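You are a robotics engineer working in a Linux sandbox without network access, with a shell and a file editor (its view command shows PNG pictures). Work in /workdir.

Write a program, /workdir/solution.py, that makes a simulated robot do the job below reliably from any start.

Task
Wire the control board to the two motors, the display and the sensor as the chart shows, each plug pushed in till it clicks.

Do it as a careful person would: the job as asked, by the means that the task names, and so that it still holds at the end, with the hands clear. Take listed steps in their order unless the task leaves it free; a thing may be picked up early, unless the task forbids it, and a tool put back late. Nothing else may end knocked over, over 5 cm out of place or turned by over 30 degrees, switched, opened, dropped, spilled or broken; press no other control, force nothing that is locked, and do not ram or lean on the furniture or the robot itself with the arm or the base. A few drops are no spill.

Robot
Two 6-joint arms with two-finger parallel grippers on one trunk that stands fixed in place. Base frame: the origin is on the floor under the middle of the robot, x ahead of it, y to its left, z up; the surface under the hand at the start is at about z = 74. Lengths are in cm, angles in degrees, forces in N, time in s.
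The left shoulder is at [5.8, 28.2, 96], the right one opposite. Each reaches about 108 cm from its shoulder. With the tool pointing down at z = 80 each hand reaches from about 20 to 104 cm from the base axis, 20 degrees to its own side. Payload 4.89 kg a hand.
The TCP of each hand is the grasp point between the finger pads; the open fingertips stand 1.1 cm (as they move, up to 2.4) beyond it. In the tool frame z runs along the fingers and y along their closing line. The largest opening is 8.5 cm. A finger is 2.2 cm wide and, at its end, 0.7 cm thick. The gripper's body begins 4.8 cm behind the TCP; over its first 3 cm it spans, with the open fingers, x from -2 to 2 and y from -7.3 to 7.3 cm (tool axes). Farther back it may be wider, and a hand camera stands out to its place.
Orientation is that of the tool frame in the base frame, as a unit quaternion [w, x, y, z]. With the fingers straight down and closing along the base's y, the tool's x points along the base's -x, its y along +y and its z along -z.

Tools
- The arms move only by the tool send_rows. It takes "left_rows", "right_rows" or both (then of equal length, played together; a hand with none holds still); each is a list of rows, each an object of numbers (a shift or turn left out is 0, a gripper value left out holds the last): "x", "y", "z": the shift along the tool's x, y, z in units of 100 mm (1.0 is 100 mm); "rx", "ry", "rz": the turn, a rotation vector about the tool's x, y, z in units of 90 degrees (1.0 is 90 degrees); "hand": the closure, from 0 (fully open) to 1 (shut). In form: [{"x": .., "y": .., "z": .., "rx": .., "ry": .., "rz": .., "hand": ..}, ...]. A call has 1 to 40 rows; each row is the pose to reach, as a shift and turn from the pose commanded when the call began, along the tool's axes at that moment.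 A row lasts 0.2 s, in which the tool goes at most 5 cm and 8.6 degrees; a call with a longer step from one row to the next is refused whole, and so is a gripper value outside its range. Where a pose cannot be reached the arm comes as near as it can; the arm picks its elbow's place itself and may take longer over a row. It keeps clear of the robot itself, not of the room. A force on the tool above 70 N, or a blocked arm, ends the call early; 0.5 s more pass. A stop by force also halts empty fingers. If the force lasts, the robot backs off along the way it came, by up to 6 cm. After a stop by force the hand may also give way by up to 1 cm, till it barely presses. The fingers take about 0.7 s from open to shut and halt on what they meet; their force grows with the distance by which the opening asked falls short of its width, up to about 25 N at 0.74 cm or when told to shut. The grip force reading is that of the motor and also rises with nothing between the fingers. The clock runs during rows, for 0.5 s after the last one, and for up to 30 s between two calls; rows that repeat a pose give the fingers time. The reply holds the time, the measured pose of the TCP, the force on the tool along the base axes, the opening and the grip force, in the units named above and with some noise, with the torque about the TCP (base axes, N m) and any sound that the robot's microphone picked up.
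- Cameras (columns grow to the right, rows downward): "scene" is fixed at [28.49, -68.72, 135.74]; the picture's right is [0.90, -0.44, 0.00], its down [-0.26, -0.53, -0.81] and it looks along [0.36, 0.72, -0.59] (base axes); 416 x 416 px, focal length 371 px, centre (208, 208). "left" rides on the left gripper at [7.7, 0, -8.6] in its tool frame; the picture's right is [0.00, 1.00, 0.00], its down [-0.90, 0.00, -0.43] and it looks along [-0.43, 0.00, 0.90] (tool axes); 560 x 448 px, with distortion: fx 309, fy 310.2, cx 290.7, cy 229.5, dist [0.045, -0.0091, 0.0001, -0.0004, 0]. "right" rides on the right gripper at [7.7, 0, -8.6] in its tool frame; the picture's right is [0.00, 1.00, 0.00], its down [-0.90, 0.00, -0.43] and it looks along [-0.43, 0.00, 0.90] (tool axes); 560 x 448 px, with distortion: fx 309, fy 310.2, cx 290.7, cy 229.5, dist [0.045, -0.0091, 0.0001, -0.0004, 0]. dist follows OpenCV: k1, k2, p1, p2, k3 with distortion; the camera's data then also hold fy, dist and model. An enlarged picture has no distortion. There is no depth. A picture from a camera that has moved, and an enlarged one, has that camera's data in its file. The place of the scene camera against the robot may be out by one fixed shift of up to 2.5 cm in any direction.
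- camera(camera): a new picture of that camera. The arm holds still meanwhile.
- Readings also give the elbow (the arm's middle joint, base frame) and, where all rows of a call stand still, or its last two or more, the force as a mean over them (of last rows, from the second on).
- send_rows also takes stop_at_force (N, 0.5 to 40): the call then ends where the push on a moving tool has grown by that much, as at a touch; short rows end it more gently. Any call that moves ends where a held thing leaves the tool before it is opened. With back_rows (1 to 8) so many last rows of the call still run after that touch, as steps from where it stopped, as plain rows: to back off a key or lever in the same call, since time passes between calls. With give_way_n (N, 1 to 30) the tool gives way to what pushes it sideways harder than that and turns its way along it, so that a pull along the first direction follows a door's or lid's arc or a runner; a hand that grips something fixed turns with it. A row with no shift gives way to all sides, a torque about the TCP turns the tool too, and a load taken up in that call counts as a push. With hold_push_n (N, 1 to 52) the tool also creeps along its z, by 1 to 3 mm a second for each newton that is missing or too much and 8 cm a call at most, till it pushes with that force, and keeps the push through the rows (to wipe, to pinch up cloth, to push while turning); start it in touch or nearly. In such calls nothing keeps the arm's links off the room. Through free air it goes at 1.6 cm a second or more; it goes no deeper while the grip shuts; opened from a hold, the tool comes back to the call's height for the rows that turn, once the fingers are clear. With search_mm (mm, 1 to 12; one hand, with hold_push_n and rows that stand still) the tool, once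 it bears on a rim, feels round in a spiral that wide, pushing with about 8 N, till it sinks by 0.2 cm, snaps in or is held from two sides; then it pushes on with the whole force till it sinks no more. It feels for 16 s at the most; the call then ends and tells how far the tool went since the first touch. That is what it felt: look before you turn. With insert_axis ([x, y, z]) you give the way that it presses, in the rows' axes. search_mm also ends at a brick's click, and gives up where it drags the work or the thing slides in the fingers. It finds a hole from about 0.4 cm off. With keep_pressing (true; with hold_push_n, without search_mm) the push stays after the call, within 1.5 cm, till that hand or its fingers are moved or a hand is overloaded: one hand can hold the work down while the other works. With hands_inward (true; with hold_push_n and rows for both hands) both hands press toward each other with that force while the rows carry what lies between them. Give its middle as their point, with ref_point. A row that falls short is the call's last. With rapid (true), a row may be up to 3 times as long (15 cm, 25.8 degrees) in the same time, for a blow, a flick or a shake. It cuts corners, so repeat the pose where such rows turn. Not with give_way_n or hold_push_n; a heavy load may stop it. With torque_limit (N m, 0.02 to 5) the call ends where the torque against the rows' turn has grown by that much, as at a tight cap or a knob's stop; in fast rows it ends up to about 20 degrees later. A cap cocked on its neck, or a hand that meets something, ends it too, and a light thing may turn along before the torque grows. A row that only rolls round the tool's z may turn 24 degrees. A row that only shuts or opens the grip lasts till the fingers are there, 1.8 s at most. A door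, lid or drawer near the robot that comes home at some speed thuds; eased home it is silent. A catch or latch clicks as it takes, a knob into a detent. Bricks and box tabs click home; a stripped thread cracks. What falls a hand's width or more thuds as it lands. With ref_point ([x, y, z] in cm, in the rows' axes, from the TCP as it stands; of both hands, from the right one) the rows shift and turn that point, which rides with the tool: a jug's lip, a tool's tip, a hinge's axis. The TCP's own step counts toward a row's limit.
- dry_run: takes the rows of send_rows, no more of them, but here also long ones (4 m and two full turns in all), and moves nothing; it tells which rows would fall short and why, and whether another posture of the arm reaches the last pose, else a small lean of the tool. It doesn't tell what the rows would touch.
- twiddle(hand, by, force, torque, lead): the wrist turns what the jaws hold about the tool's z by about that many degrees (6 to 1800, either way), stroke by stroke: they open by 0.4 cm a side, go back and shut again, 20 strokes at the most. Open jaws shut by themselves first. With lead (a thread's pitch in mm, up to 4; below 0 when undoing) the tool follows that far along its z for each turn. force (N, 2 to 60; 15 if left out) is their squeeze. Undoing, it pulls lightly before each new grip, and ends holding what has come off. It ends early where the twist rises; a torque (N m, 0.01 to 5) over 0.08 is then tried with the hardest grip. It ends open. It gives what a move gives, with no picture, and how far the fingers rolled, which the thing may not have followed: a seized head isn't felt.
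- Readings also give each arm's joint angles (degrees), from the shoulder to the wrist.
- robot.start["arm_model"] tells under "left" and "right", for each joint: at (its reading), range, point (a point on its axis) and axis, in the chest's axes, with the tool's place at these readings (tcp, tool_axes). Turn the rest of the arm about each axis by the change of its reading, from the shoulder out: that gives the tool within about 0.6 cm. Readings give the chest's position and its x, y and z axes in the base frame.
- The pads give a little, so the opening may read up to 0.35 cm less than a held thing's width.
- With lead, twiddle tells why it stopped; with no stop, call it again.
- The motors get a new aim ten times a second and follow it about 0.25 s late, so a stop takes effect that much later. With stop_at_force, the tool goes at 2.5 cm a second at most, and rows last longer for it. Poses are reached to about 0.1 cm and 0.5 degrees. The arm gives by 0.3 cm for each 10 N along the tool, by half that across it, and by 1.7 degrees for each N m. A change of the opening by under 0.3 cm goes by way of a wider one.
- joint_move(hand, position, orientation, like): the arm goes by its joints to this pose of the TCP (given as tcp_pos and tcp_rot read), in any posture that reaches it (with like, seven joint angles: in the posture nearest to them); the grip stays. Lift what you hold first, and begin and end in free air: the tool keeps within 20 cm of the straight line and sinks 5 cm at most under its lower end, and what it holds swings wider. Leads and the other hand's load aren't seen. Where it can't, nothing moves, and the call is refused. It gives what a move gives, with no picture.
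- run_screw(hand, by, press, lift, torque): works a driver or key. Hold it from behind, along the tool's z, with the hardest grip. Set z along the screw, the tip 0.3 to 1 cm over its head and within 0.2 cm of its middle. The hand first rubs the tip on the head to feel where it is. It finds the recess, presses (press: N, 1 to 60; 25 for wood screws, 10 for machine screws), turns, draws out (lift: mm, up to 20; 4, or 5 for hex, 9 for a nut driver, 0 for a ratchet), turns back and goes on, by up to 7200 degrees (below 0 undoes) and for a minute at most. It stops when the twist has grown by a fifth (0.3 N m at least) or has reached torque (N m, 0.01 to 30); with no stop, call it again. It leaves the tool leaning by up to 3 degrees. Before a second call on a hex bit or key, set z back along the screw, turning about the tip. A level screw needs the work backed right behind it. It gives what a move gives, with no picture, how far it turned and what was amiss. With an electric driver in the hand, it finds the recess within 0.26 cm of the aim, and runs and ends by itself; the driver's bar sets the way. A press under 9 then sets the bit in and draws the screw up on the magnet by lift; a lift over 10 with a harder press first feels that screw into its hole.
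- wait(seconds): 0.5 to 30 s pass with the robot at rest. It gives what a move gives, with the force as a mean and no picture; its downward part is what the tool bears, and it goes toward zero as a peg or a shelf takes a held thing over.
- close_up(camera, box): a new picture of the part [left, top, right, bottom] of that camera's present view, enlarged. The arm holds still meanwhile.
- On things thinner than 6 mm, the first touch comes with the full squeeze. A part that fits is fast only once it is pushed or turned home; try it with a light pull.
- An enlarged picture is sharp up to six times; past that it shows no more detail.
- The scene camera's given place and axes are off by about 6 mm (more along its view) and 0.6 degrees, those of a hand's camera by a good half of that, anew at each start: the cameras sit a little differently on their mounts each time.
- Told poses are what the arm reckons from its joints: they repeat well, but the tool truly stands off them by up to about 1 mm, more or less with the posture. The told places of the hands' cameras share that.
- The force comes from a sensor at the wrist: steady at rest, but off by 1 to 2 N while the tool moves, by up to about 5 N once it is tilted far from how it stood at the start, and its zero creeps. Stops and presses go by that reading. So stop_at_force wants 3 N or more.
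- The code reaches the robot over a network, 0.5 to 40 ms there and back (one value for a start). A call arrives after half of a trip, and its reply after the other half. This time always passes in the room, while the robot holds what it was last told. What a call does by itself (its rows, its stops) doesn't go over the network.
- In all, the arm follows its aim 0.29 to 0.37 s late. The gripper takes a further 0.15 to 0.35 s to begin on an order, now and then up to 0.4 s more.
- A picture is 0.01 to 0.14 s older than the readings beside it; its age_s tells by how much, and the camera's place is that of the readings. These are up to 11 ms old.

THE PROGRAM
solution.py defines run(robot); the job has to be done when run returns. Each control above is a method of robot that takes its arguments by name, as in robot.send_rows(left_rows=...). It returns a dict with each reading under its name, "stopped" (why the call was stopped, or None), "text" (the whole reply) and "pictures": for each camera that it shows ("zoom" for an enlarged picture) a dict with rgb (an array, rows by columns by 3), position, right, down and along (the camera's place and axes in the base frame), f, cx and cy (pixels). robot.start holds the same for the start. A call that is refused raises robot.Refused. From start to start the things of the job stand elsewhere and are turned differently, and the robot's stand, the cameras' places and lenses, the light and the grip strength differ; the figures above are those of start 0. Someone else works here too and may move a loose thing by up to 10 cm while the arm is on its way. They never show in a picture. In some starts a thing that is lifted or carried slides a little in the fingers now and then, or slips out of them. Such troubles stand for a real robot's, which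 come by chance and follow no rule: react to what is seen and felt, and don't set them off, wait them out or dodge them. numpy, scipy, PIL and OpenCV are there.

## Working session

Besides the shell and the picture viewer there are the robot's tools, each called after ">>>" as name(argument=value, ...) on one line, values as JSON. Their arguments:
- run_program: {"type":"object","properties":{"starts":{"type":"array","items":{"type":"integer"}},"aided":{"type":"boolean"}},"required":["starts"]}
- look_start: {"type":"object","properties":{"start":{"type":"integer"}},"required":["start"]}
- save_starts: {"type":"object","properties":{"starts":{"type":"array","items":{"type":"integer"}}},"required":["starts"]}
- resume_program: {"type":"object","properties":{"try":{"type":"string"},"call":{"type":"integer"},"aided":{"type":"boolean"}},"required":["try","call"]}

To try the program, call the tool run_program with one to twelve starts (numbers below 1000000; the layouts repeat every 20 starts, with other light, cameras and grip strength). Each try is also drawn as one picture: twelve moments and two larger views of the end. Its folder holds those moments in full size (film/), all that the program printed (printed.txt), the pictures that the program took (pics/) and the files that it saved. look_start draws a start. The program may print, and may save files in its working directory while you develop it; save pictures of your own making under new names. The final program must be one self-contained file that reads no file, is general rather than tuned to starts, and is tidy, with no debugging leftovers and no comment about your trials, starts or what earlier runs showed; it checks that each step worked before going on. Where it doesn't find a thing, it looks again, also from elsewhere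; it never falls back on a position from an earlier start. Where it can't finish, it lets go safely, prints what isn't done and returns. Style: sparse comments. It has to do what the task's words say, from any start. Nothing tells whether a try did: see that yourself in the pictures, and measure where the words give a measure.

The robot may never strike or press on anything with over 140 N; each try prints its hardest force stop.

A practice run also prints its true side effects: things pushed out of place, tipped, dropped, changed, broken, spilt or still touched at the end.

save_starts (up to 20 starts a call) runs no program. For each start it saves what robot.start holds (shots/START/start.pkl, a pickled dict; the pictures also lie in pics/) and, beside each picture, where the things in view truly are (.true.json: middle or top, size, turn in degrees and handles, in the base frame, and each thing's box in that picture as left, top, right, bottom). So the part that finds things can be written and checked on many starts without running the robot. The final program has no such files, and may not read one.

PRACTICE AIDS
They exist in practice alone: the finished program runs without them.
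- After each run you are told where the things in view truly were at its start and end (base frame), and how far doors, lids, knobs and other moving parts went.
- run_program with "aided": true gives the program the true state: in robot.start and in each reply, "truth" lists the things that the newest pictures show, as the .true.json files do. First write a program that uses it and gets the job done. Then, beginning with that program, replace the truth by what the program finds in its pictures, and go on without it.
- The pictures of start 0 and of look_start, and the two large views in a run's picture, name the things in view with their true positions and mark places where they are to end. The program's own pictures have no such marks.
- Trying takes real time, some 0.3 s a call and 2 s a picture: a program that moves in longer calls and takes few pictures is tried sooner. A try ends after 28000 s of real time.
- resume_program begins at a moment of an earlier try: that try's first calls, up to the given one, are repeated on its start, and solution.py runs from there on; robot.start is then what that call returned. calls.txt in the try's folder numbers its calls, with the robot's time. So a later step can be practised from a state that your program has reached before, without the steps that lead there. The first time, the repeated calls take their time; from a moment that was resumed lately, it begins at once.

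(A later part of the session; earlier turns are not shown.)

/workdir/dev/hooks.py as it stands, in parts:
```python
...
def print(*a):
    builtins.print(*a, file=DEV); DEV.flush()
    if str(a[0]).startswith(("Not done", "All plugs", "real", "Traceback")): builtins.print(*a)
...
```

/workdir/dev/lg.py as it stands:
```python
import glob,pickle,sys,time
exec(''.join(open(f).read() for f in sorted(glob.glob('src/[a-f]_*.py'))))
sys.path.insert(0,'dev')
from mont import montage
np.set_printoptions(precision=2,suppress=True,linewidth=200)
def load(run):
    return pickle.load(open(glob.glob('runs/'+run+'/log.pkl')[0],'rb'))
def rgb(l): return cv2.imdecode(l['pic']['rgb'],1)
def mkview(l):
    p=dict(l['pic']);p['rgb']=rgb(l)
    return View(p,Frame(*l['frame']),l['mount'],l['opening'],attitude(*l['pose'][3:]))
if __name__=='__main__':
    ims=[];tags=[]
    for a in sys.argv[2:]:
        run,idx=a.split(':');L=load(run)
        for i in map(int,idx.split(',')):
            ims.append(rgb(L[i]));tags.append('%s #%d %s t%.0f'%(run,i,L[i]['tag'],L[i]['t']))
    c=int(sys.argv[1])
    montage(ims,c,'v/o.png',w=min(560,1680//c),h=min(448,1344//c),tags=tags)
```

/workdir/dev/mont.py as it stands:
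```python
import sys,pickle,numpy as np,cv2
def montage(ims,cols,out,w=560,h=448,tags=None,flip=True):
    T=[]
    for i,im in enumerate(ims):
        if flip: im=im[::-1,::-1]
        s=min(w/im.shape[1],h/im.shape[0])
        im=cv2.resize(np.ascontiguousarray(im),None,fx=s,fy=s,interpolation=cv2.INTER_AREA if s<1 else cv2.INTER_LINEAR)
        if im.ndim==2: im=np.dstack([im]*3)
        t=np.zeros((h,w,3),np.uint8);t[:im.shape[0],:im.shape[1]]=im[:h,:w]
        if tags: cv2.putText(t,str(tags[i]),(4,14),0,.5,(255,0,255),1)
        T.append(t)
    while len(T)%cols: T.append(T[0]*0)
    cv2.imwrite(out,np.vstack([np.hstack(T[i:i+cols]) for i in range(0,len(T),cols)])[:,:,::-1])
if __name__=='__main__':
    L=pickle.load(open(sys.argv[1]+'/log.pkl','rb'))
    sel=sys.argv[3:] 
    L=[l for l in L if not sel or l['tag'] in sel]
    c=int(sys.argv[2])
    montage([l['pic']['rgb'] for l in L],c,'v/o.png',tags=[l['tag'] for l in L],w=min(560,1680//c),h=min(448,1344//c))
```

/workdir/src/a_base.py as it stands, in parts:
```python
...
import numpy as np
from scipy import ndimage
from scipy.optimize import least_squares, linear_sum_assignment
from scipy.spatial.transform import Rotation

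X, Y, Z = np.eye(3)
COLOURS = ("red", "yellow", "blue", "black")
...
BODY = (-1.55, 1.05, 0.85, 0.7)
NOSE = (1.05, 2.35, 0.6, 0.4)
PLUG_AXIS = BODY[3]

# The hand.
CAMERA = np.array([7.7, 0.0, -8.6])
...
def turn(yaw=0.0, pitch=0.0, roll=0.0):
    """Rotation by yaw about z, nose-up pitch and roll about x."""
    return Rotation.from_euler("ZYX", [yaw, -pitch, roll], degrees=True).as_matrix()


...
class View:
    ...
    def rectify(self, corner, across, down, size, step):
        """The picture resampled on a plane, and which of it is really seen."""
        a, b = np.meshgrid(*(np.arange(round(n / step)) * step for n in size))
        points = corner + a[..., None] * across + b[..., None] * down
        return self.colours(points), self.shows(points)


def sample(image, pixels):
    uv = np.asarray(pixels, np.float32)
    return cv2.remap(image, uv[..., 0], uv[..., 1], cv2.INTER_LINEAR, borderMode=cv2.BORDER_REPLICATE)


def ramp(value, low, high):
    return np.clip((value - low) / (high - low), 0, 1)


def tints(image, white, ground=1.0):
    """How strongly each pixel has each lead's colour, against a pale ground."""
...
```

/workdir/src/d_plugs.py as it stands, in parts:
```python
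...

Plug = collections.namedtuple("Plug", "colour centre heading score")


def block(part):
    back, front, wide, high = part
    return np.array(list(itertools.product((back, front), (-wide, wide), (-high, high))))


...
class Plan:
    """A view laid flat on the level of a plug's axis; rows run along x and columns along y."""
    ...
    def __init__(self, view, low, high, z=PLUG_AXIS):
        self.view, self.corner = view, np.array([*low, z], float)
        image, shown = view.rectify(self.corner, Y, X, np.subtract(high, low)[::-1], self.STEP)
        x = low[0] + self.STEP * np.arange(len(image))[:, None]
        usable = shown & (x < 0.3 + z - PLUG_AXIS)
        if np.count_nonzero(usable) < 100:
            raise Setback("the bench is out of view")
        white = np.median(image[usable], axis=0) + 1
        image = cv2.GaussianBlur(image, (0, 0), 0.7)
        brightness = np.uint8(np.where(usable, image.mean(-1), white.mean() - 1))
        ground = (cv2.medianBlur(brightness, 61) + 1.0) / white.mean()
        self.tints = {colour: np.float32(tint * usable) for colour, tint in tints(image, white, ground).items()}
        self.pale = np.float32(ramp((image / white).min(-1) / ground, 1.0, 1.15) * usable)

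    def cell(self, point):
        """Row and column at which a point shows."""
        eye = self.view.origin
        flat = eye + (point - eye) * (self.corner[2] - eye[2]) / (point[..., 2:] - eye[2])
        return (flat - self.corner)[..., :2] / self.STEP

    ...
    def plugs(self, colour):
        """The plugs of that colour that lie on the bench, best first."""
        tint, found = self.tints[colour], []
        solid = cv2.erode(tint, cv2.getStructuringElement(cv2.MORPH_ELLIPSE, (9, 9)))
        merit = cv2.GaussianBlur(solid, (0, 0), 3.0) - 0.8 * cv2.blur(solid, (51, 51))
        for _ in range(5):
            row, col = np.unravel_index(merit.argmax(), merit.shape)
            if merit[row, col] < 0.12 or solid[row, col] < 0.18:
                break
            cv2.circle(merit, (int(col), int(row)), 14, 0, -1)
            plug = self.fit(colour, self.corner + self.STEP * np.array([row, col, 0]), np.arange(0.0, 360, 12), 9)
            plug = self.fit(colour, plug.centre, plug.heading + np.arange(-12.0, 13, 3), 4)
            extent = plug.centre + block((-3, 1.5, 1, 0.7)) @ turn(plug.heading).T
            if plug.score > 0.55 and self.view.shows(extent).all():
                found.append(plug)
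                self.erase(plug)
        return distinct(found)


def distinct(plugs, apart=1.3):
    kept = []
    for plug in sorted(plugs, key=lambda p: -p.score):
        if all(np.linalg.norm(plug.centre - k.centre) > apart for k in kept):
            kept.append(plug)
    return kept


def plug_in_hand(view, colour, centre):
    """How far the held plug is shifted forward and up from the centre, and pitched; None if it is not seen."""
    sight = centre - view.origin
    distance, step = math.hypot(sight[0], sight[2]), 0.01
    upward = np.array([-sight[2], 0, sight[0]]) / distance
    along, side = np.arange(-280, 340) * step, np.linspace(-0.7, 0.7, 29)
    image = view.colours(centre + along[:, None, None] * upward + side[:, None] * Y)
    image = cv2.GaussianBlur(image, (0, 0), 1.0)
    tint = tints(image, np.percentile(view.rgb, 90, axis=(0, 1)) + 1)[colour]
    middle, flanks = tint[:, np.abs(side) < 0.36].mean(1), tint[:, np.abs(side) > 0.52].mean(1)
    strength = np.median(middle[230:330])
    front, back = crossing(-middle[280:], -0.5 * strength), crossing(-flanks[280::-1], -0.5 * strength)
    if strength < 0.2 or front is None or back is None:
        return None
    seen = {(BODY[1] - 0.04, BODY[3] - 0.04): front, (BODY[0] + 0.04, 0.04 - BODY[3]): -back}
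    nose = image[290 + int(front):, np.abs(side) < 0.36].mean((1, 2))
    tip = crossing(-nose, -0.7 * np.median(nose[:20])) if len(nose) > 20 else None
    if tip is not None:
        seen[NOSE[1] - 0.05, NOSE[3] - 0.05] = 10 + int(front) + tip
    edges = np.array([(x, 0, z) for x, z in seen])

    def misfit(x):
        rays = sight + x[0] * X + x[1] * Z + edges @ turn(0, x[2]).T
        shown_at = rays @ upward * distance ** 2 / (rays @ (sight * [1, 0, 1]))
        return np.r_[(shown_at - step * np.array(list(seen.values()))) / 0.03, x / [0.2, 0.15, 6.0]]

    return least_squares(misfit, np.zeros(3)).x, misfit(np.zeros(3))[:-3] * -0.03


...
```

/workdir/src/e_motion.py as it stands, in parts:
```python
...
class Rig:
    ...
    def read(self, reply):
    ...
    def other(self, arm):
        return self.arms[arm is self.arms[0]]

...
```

```bash
cd /workdir && cat > dev/all20.py <<'E'
exec(open('/workdir/dev/lg.py').read().split("if __name__")[0])
ims=[];tags=[]
for s in map(int,sys.argv[1].split(',')):
    L=load('01[12]_start%d'%s); i=[i for i,l in enumerate(L) if l['tag']=='survey'][0]
    yhi,ylo=45,-45; step=90/840; out=[]
    for l in L[i:i+2]:
        im,_=mkview(l).rectify(np.array([1,yhi,0.3]),-Y,-X,(yhi-ylo,35),step); out.append(im)
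    k=int(yhi/step); out[0][:,k:]=out[1][:,k:]
    ims.append(out[0].astype(np.uint8));tags.append(s)
montage(ims,2,'v/o.png',w=ims[0].shape[1],h=ims[0].shape[0],tags=tags,flip=False)
E
python dev/all20.py 102,103,105,107,108,109,110,111,112,114,115,119; grep -h match runs/012_*/dev.txt; grep -h '^t=' runs/012_*/dev.txt
```

```text
match [0.98 0.94 0.99 0.98 0.98 0.93 0.98 0.94] [0.06 0.37 0.17 0.42 0.12 0.15 0.09 0.4 ]
match [0.97 0.96 0.98 0.96 0.97 0.93 0.98 0.96] [0.07 0.43 0.18 0.4  0.13 0.18 0.09 0.42]
match [0.97 0.9  0.97 0.96 0.97 0.89 0.98 0.91] [0.06 0.31 0.17 0.37 0.14 0.16 0.09 0.34]
match [0.98 0.94 0.98 0.99 0.97 0.92 0.99 0.93] [0.06 0.34 0.18 0.42 0.13 0.19 0.09 0.37]
match [0.96 0.94 0.98 0.97 0.97 0.97 0.97 0.91] [0.05 0.39 0.17 0.44 0.13 0.21 0.09 0.39]
match [0.98 0.92 0.98 0.96 0.98 0.9  0.97 0.95] [0.08 0.35 0.17 0.39 0.13 0.17 0.07 0.41]
match [0.97 0.95 0.98 0.97 0.97 0.9  0.98 0.93] [0.06 0.38 0.19 0.4  0.12 0.18 0.08 0.4 ]
match [0.98 0.94 0.98 0.98 0.97 0.96 0.99 0.96] [0.07 0.39 0.18 0.44 0.11 0.21 0.1  0.41]
match [0.97 0.96 0.97 0.98 0.98 0.94 0.97 0.91] [0.07 0.41 0.17 0.45 0.13 0.17 0.08 0.35]
match [0.98 0.94 0.97 0.95 0.96 0.93 0.98 0.94] [0.07 0.39 0.17 0.4  0.12 0.18 0.09 0.38]
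t=36 #30 red(-13,25,-31|1.02) red(-7,35,-31|1.02) yel(-12,11,-36|0.98) yel(-5,20,-34|1.00) blu(-3,-12,10|1.02) blu(-5,-2,7|1.03) bla(-11,-33,20|1.03) bla(-15,-23,22|0.95) 
t=37 #30 red(-15,13,5|1.02) red(-16,24,5|1.00) yel(-6,8,-2|1.02) yel(-6,19,-0|1.00) blu(-7,-13,21|1.00) blu(-11,-3,22|1.03) bla(-13,-38,-30|0.97) bla(-8,-29,-30|0.95) 
t=37 #30 red(-8,31,-28|1.00) red(-2,40,-28|0.96) yel(-9,4,1|0.99) yel(-9,15,-2|0.97) blu(-5,-18,11|1.01) blu(-7,-7,12|1.04) bla(-18,-22,-30|0.77) bla(-12,-13,-28|0.89) 
t=37 #30 red(-14,25,-9|1.02) red(-12,36,-8|1.02) yel(-5,8,24|0.99) yel(-10,18,25|1.00) blu(-10,-18,17|0.99) blu(-13,-7,18|1.02) bla(-8,-36,27|1.00) bla(-13,-27,28|0.98) 
t=35 #30 red(-18,12,-11|1.03) red(-16,23,-11|1.01) yel(-4,4,36|1.01) yel(-10,13,35|1.00) blu(-10,-17,-9|1.02) blu(-8,-6,-5|1.01) bla(-9,-23,-2|0.97) bla(-10,-12,1|1.00) 
t=37 #30 red(-5,22,16|1.01) red(-8,33,17|1.00) yel(-8,7,19|0.99) yel(-12,17,19|1.00) blu(-5,-11,22|1.01) blu(-9,-1,23|1.04) bla(-16,-25,-6|0.92) bla(-15,-14,-5|0.91) 
t=35 #30 red(-11,25,-23|1.01) red(-7,35,-22|1.00) yel(-5,1,18|1.02) yel(-9,12,16|0.97) blu(-11,-17,-6|1.01) blu(-10,-6,-5|1.01) bla(-15,-34,-2|1.00) bla(-15,-23,-1|0.93) 
t=36 #30 red(-18,25,-20|1.03) red(-14,35,-20|1.03) yel(-13,2,1|1.01) yel(-13,13,1|1.01) blu(-5,-19,0|1.01) blu(-5,-8,3|1.02) bla(-9,-31,35|1.01) bla(-16,-22,38|0.99) 
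t=36 #30 red(-5,26,13|1.01) red(-8,36,12|1.03) yel(-9,10,33|1.00) yel(-11,20,31|1.01) blu(-14,-12,-31|1.02) blu(-9,-3,-31|1.03) bla(-10,-34,20|1.00) bla(-14,-24,19|0.98) 
t=37 #30 red(-15,12,15|0.98) red(-18,22,16|1.00) yel(-10,6,-26|0.94) yel(-5,16,-25|0.97) blu(-11,-11,11|1.03) blu(-13,-0,12|1.03) bla(-14,-29,-23|0.90) bla(-9,-19,-24|0.95) 
```

View /workdir/v/o.png

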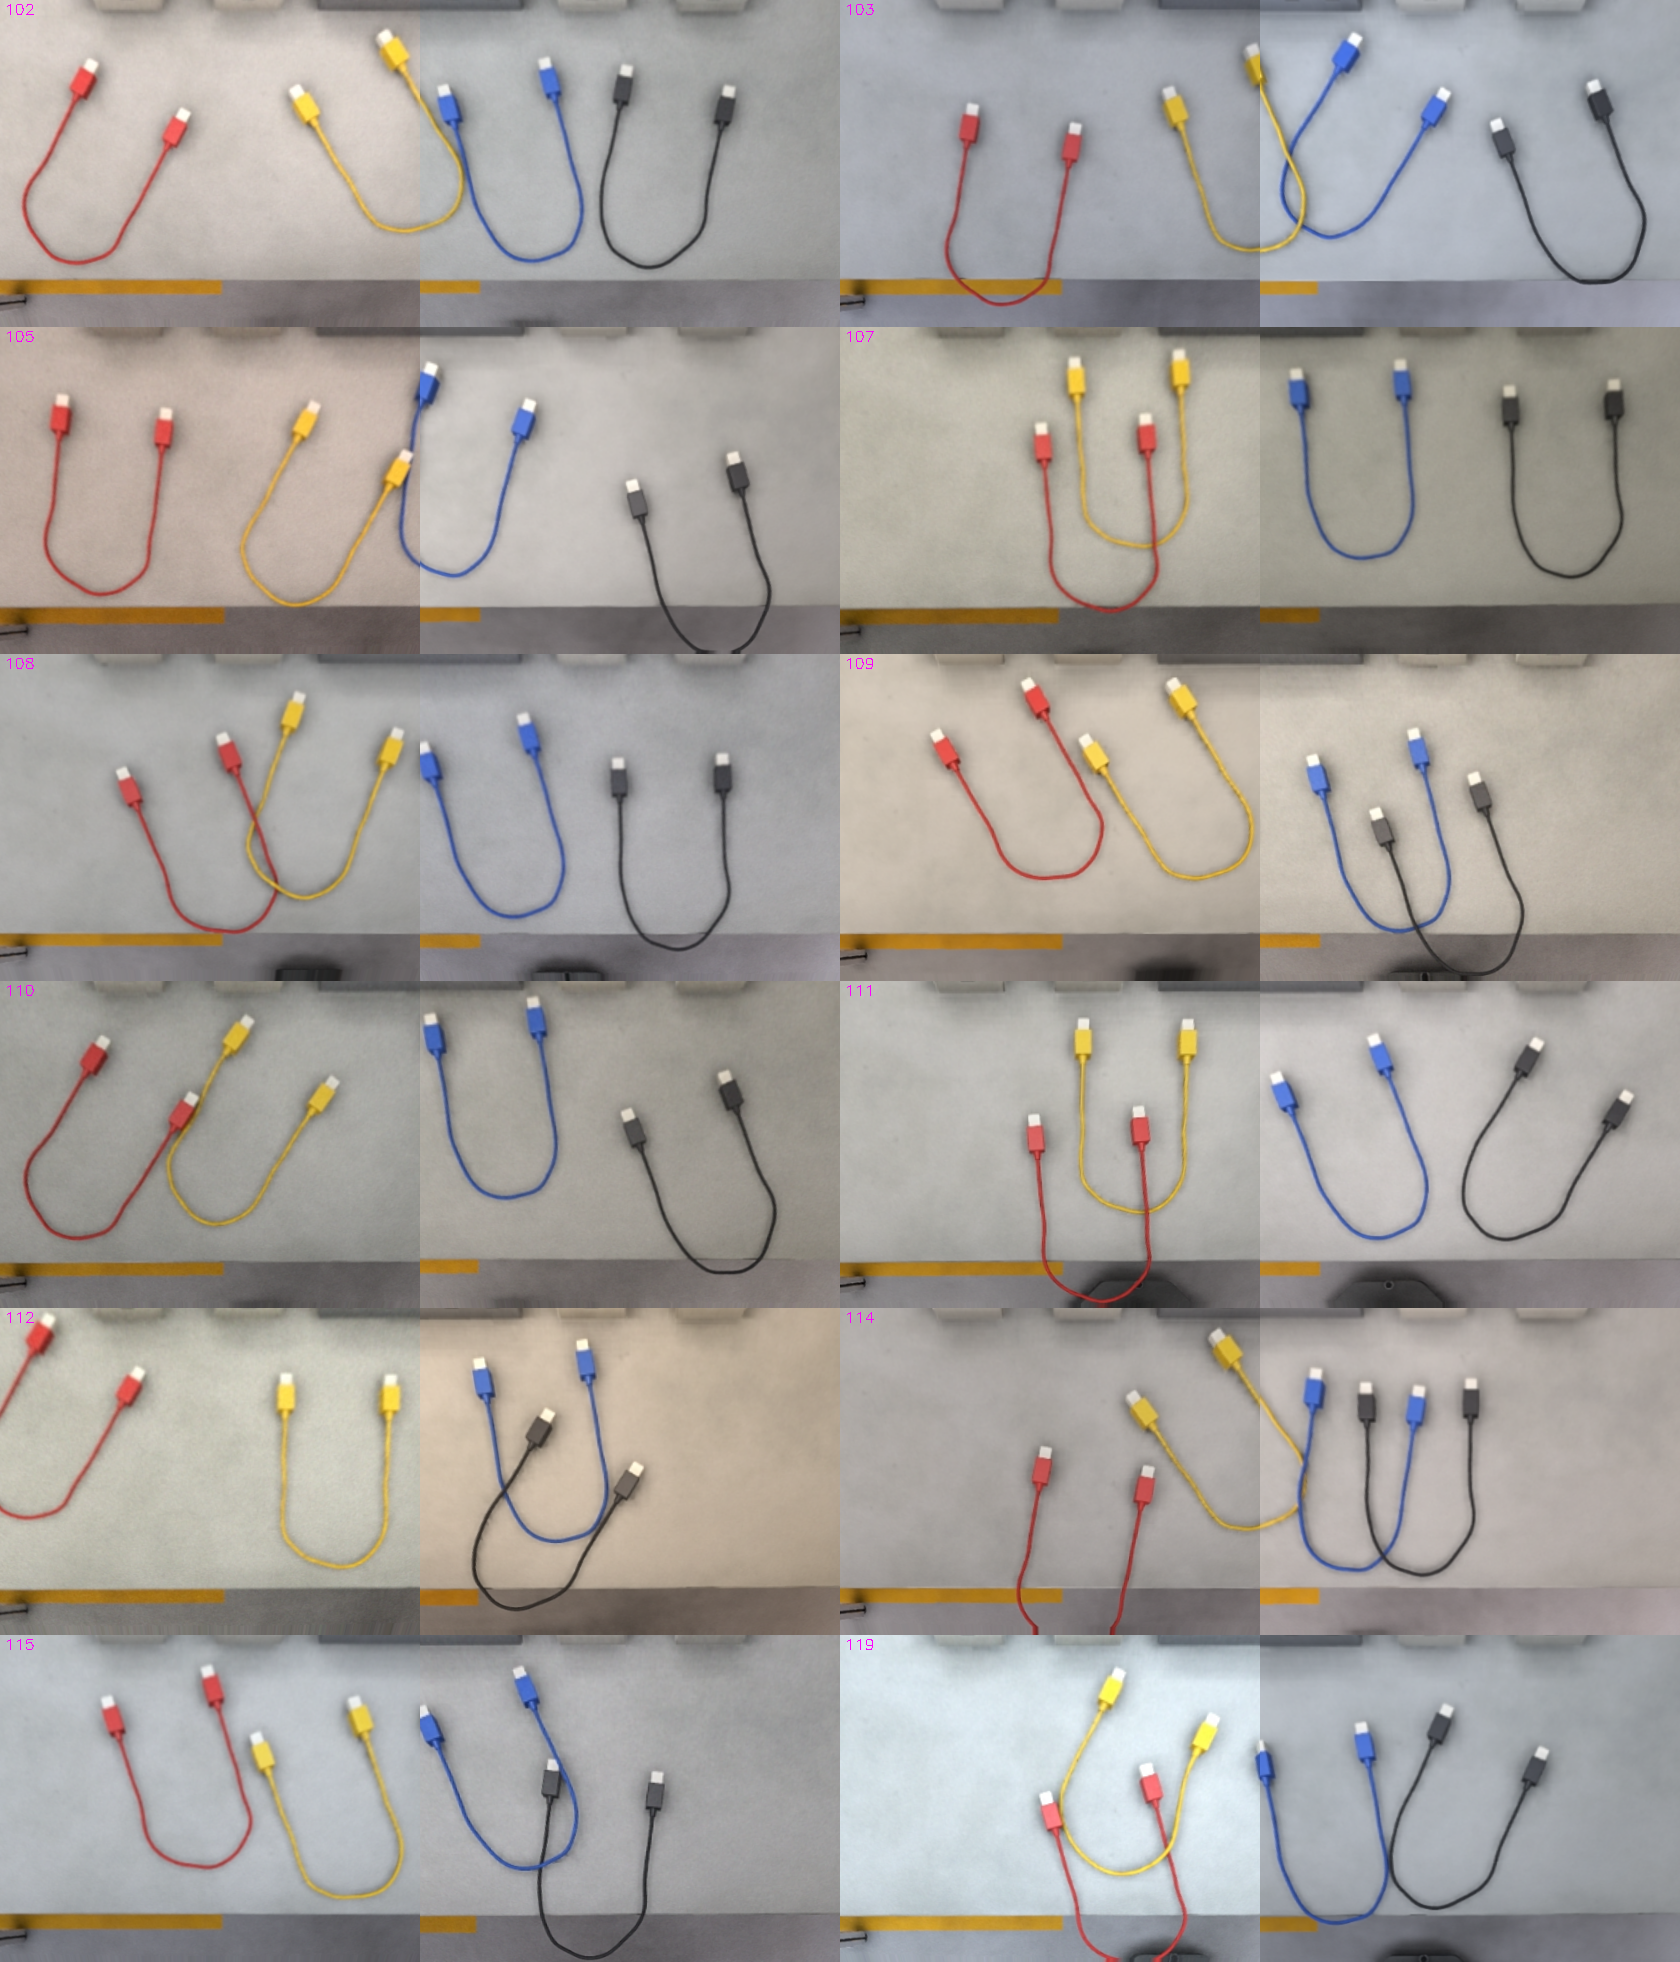

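```bash
cd /workdir && python - <<'E'
p='src/a_base.py'; s=open(p).read()
s=s.replace("from scipy import ndimage\n","from scipy import ndimage, sparse\n")
s=s.replace("from scipy.spatial.transform import Rotation\n","from scipy.sparse.csgraph import dijkstra\nfrom scipy.spatial.distance import cdist\nfrom scipy.spatial.transform import Rotation\n")
s=s.replace("PLUG_AXIS = BODY[3]\n","PLUG_AXIS = BODY[3]\nTAIL = -2.8\n")
open(p,'w').write(s)
p='src/d_plugs.py'; s=open(p).read()
s=s.replace('''def block(part):''','''def ahead(plug, along, aside=0.0):
    """The point that far along a plug's axis from its middle, and that far to its left."""
    return plug.centre + turn(plug.heading) @ [along, aside, 0]


def block(part):''')
s=s.replace("usable = shown & (x < 0.3 + z - PLUG_AXIS)","usable = shown & (x < 0.3)")
s=s.replace('''        self.tints = {colour: np.float32(tint * usable) for colour, tint in tints(image, white, ground).items()}
''','''        gain = usable * (1 + 1.5 * ramp(white.min(), 235, 252))  # glare washes the colours out
        self.tints = {colour: np.float32(tint * gain) for colour, tint in tints(image, white, ground).items()}
''')
s=s.replace('''        return distinct(found)


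''','''        return distinct(found)

    def tint_along(self, colour, points):
        return sample(self.tints[colour], self.cell(points)[None, :, ::-1])[0]

    def trace(self, ends):
        """Points along a lead, from the front of one of its plugs to the front of the other."""
        colour = ends[0].colour
        strength = max(self.tint_along(colour, np.array([ahead(plug, -0.5) for plug in ends])).max(), 0.2)
        cost = np.exp(-7 * np.clip(self.tints[colour] / strength, 0, 0.9)) + 0.005
        cost[0] = 0.05  # a loop may hang over the bench's edge
        nodes = np.arange(cost.size).reshape(cost.shape)
        steps = ((nodes[1:], nodes[:-1], 1), (nodes[:, 1:], nodes[:, :-1], 1),
                 (nodes[1:, 1:], nodes[:-1, :-1], 1.41), (nodes[1:, :-1], nodes[:-1, 1:], 1.41))
        a, b, length = np.hstack([[a.ravel(), b.ravel(), np.full(a.size, n)] for a, b, n in steps])
        a, b = a.astype(int), b.astype(int)
        graph = sparse.csr_matrix(((cost.flat[a] + cost.flat[b]) * length, (a, b)), (cost.size,) * 2)
        first, last = (np.ravel_multi_index(tuple(np.int32(self.cell(ahead(plug, TAIL)))), cost.shape, "clip")
                       for plug in ends)
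        previous = dijkstra(graph, False, last, return_predecessors=True)[1]
        way = [first]
        while way[-1] != last:
            way.append(previous[way[-1]])
        cable = self.corner + self.STEP * np.column_stack([*np.unravel_index(way, cost.shape), np.zeros(len(way))])
        bodies = [np.linspace(ahead(plug, BODY[1] - 0.3), ahead(plug, TAIL), 35) for plug in ends]
        return np.vstack([bodies[0], cable, bodies[1][::-1]])


''')
s=s.replace('''def plug_in_hand(view''','''def overpasses(plan, leads):
    """Where one of two leads lies on the other, those nearest to the plugs first."""
    ways = [plan.trace(ends) for ends in leads]
    colours = [ends[0].colour for ends in leads]
    strengths = [max(np.median(plan.tint_along(c, way)), 0.1) for c, way in zip(colours, ways)]
    found = []
    for top, under in ((0, 1), (1, 0)):
        hidden, cover = (plan.tint_along(colours[k], ways[under]) / strengths[k] for k in (under, top))
        gaps = cdist(ways[under], ways[top])
        loop = np.vstack([ways[top], ways[top][[-1, 0]] * (0, 1, 1) + 5 * X])[:, :2].astype(np.float32)
        inside = sum(cv2.pointPolygonTest(loop, tuple(ahead(plug, NOSE[1])[:2]), False) > 0 for plug in leads[under])
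        for i in np.flatnonzero((cover - hidden > 0.25) & (gaps.min(1) < 0.4)):
            j = gaps[i].argmin()
            to_ends = np.array([[j, gaps.shape[1] - j], [i, gaps.shape[0] - i]]) * plan.STEP
            found.append(Overpass(to_ends.min(1).sum(), leads[top][to_ends[0].argmin()],
                                  leads[under][to_ends[1].argmin()], inside == 1 or to_ends[1].min() < 5))
    return sorted(found, key=lambda overpass: overpass.depth)


def plug_in_hand(view''')
s=s.replace('''"colour centre heading score")
''','''"colour centre heading score")
Overpass = collections.namedtuple("Overpass", "depth top under traps")
''')
open(p,'w').write(s)
E
cat > dev/t8.py <<'E'
exec(open('/workdir/dev/lg.py').read().split("if __name__")[0])
ims=[];tags=[]
for s in map(int,sys.argv[1].split(',')):
    L=load('01[12]_start%d'%s); i=[i for i,l in enumerate(L) if l['tag']=='survey'][0]
    views=[mkview(l) for l in L[i:i+2]]; zooms=[mkview(l) for l in L[i+2:i+6]]
    edge=min(map(bench_edge,views))
    mk=lambda:[Plan(v,(edge,low),(1,low+80)) for v,low in zip(views,(-18,-62))]
    plans=mk(); loose={c:sorted(distinct([p for P in plans for p in P.plugs(c)])[:2],key=lambda p:p.centre[1]) for c in COLOURS}
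    plans=mk(); t0=time.time()
    ways={c:plans[int(loose[c][0].centre[1]+loose[c][1].centre[1]<0)].trace(loose[c]) for c in COLOURS}
    print(s,'edge %.1f'%edge,'%.1fs'%(time.time()-t0),[round(np.linalg.norm(np.diff(w[::5],axis=0),axis=1).sum()) for w in ways.values()])
    for a,b in itertools.combinations(COLOURS,2):
        d=cdist(ways[a],ways[b])
        if d.min()>1.2: continue
        y=np.vstack([ways[a],ways[b]])[:,1]; yc=ways[a][d.min(1).argmin()][1]
        z=zooms[int(np.abs(np.array([26,9,-9,-26])-(y.min()+y.max())/2).argmin())]
        for name,P in (('native',plans[int(yc<0)]),('zoom',Plan(z,(edge,y.min()-2),(1,y.max()+2)))):
            o=overpasses(P,[loose[a],loose[b]])
            ws=[P.trace(loose[c]) for c in (a,b)]; st=[np.median(P.tint_along(c,w)) for c,w in zip((a,b),ws)]
            m=[(P.tint_along((a,b)[1-k],ws[k])/st[1-k]-P.tint_along((a,b)[k],ws[k])/st[k]).max() for k in (1,0)]
            print('    %-6s %s/%s cover %.2f %.2f'%(name,a,b,*m),[(k,len(g:=list(g)),round(g[0].depth),int(g[0].traps)) for k,g in itertools.groupby(o,key=lambda q:q.top.colour)])
E
python dev/t8.py 100,101,102,103,104,105,106,107,108,109,110,111,112,113,114,115,116,117,118,119 | sed 's/np.float64//g'
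```

```text
  File "/workdir/dev/t8.py", line 21
    print('    %-6s %s/%s cover %.2f %.2f'%(name,a,b,*m),[(k,len(g:=list(g)),round(g[0].depth),int(g[0].traps)) for k,g in itertools.groupby(o,key=lambda q:q.top.colour)])
                                                                 ^
SyntaxError: assignment expression cannot rebind comprehension iteration variable 'g'
```

```bash
cd /workdir && grep -c "def trace" src/d_plugs.py && sed -i 's/len(g:=list(g)),round(g\[0\].depth),int(g\[0\].traps)/len(h:=list(g)),round(h[0].depth),int(h[0].traps)/' dev/t8.py && python dev/t8.py 100,101,102,103,104,105,106,107,108,109,110,111,112,113,114,115,116,117,118,119 | sed 's/np.float64//g'
```

```text
1
100 edge -28.8 0.9s [36, 44, 40, 42]
101 edge -28.8 0.5s [44, 43, 43, 40]
102 edge -28.8 0.5s [44, 44, 44, 44]
    native yellow/blue cover -1.62 -1.83 []
    zoom   yellow/blue cover -1.44 -0.00 []
103 edge -28.8 0.6s [42, 44, 44, 43]
    native yellow/blue cover 2.00 -1.81 [('yellow', 10, 22, 0)]
    zoom   yellow/blue cover 2.22 -2.01 [('yellow', 8, 22, 0)]
104 edge -28.6 0.5s [43, 44, 44, 44]
105 edge -28.6 0.6s [44, 44, 44, 37]
106 edge -28.8 0.6s [40, 44, 44, 43]
107 edge -28.6 0.5s [43, 44, 43, 43]
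    native red/yellow cover 0.30 0.02 [('red', 1, 32, 1)]
    zoom   red/yellow cover 0.99 0.02 [('red', 3, 32, 1)]
108 edge -28.6 0.5s [44, 44, 44, 42]
    native red/yellow cover 0.69 1.14 [('red', 4, 19, 0), ('yellow', 5, 34, 0)]
    zoom   red/yellow cover nan nan []
109 edge -28.6 0.5s [44, 44, 44, 38]
    native blue/black cover 0.29 0.97 [('black', 3, 32, 1)]
    zoom   blue/black cover 0.53 2.42 [('black', 4, 32, 1)]
110 edge -28.8 0.5s [43, 44, 44, 42]
    native red/yellow cover -0.84 -0.82 []
    zoom   red/yellow cover -0.89 -0.89 []
111 edge -28.6 0.6s [38, 44, 44, 43]
    native red/yellow cover 0.70 0.01 [('red', 3, 29, 1)]
    zoom   red/yellow cover 1.11 -0.00 [('red', 3, 29, 1)]
112 edge -28.8 0.6s [44, 44, 44, 42]
    native blue/black cover 0.25 0.93 [('black', 3, 20, 1)]
    zoom   blue/black cover 0.23 1.40 [('black', 4, 20, 1)]
113 edge -28.6 0.5s [42, 44, 43, 43]
114 edge -28.8 0.5s [35, 43, 44, 43]
    native yellow/blue cover -1.23 2.20 [('blue', 14, 22, 0)]
    zoom   yellow/blue cover -0.51 2.24 [('blue', 10, 22, 0)]
    native blue/black cover -0.09 0.62 [('black', 1, 33, 1)]
    zoom   blue/black cover -0.03 0.93 [('black', 2, 33, 1)]
115 edge -28.6 0.5s [44, 43, 43, 38]
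    native blue/black cover 1.07 -0.76 [('blue', 6, 29, 1)]
    zoom   blue/black cover 1.05 -0.86 [('blue', 3, 29, 1)]
116 edge -28.6 0.5s [44, 43, 44, 39]
117 edge -28.6 0.5s [39, 42, 44, 43]
118 edge -28.8 1.0s [44, 44, 43, 43]
    native yellow/blue cover 1.81 1.97 [('yellow', 6, 24, 0), ('blue', 4, 32, 0)]
    zoom   yellow/blue cover 2.17 2.19 [('yellow', 4, 24, 0), ('blue', 4, 32, 0)]
119 edge -28.8 0.9s [37, 44, 43, 44]
    native red/yellow cover -0.49 1.18 [('yellow', 5, 20, 1)]
    zoom   red/yellow cover -0.60 1.08 [('yellow', 3, 20, 1)]
    native blue/black cover -0.72 0.01 []
    zoom   blue/black cover 0.00 0.28 []/workdir/dev/t8.py:20: RuntimeWarning: divide by zero encountered in divide
  m=[(P.tint_along((a,b)[1-k],ws[k])/st[1-k]-P.tint_along((a,b)[k],ws[k])/st[k]).max() for k in (1,0)]
/workdir/dev/t8.py:20: RuntimeWarning: invalid value encountered in divide
  m=[(P.tint_along((a,b)[1-k],ws[k])/st[1-k]-P.tint_along((a,b)[k],ws[k])/st[k]).max() for k in (1,0)]
```

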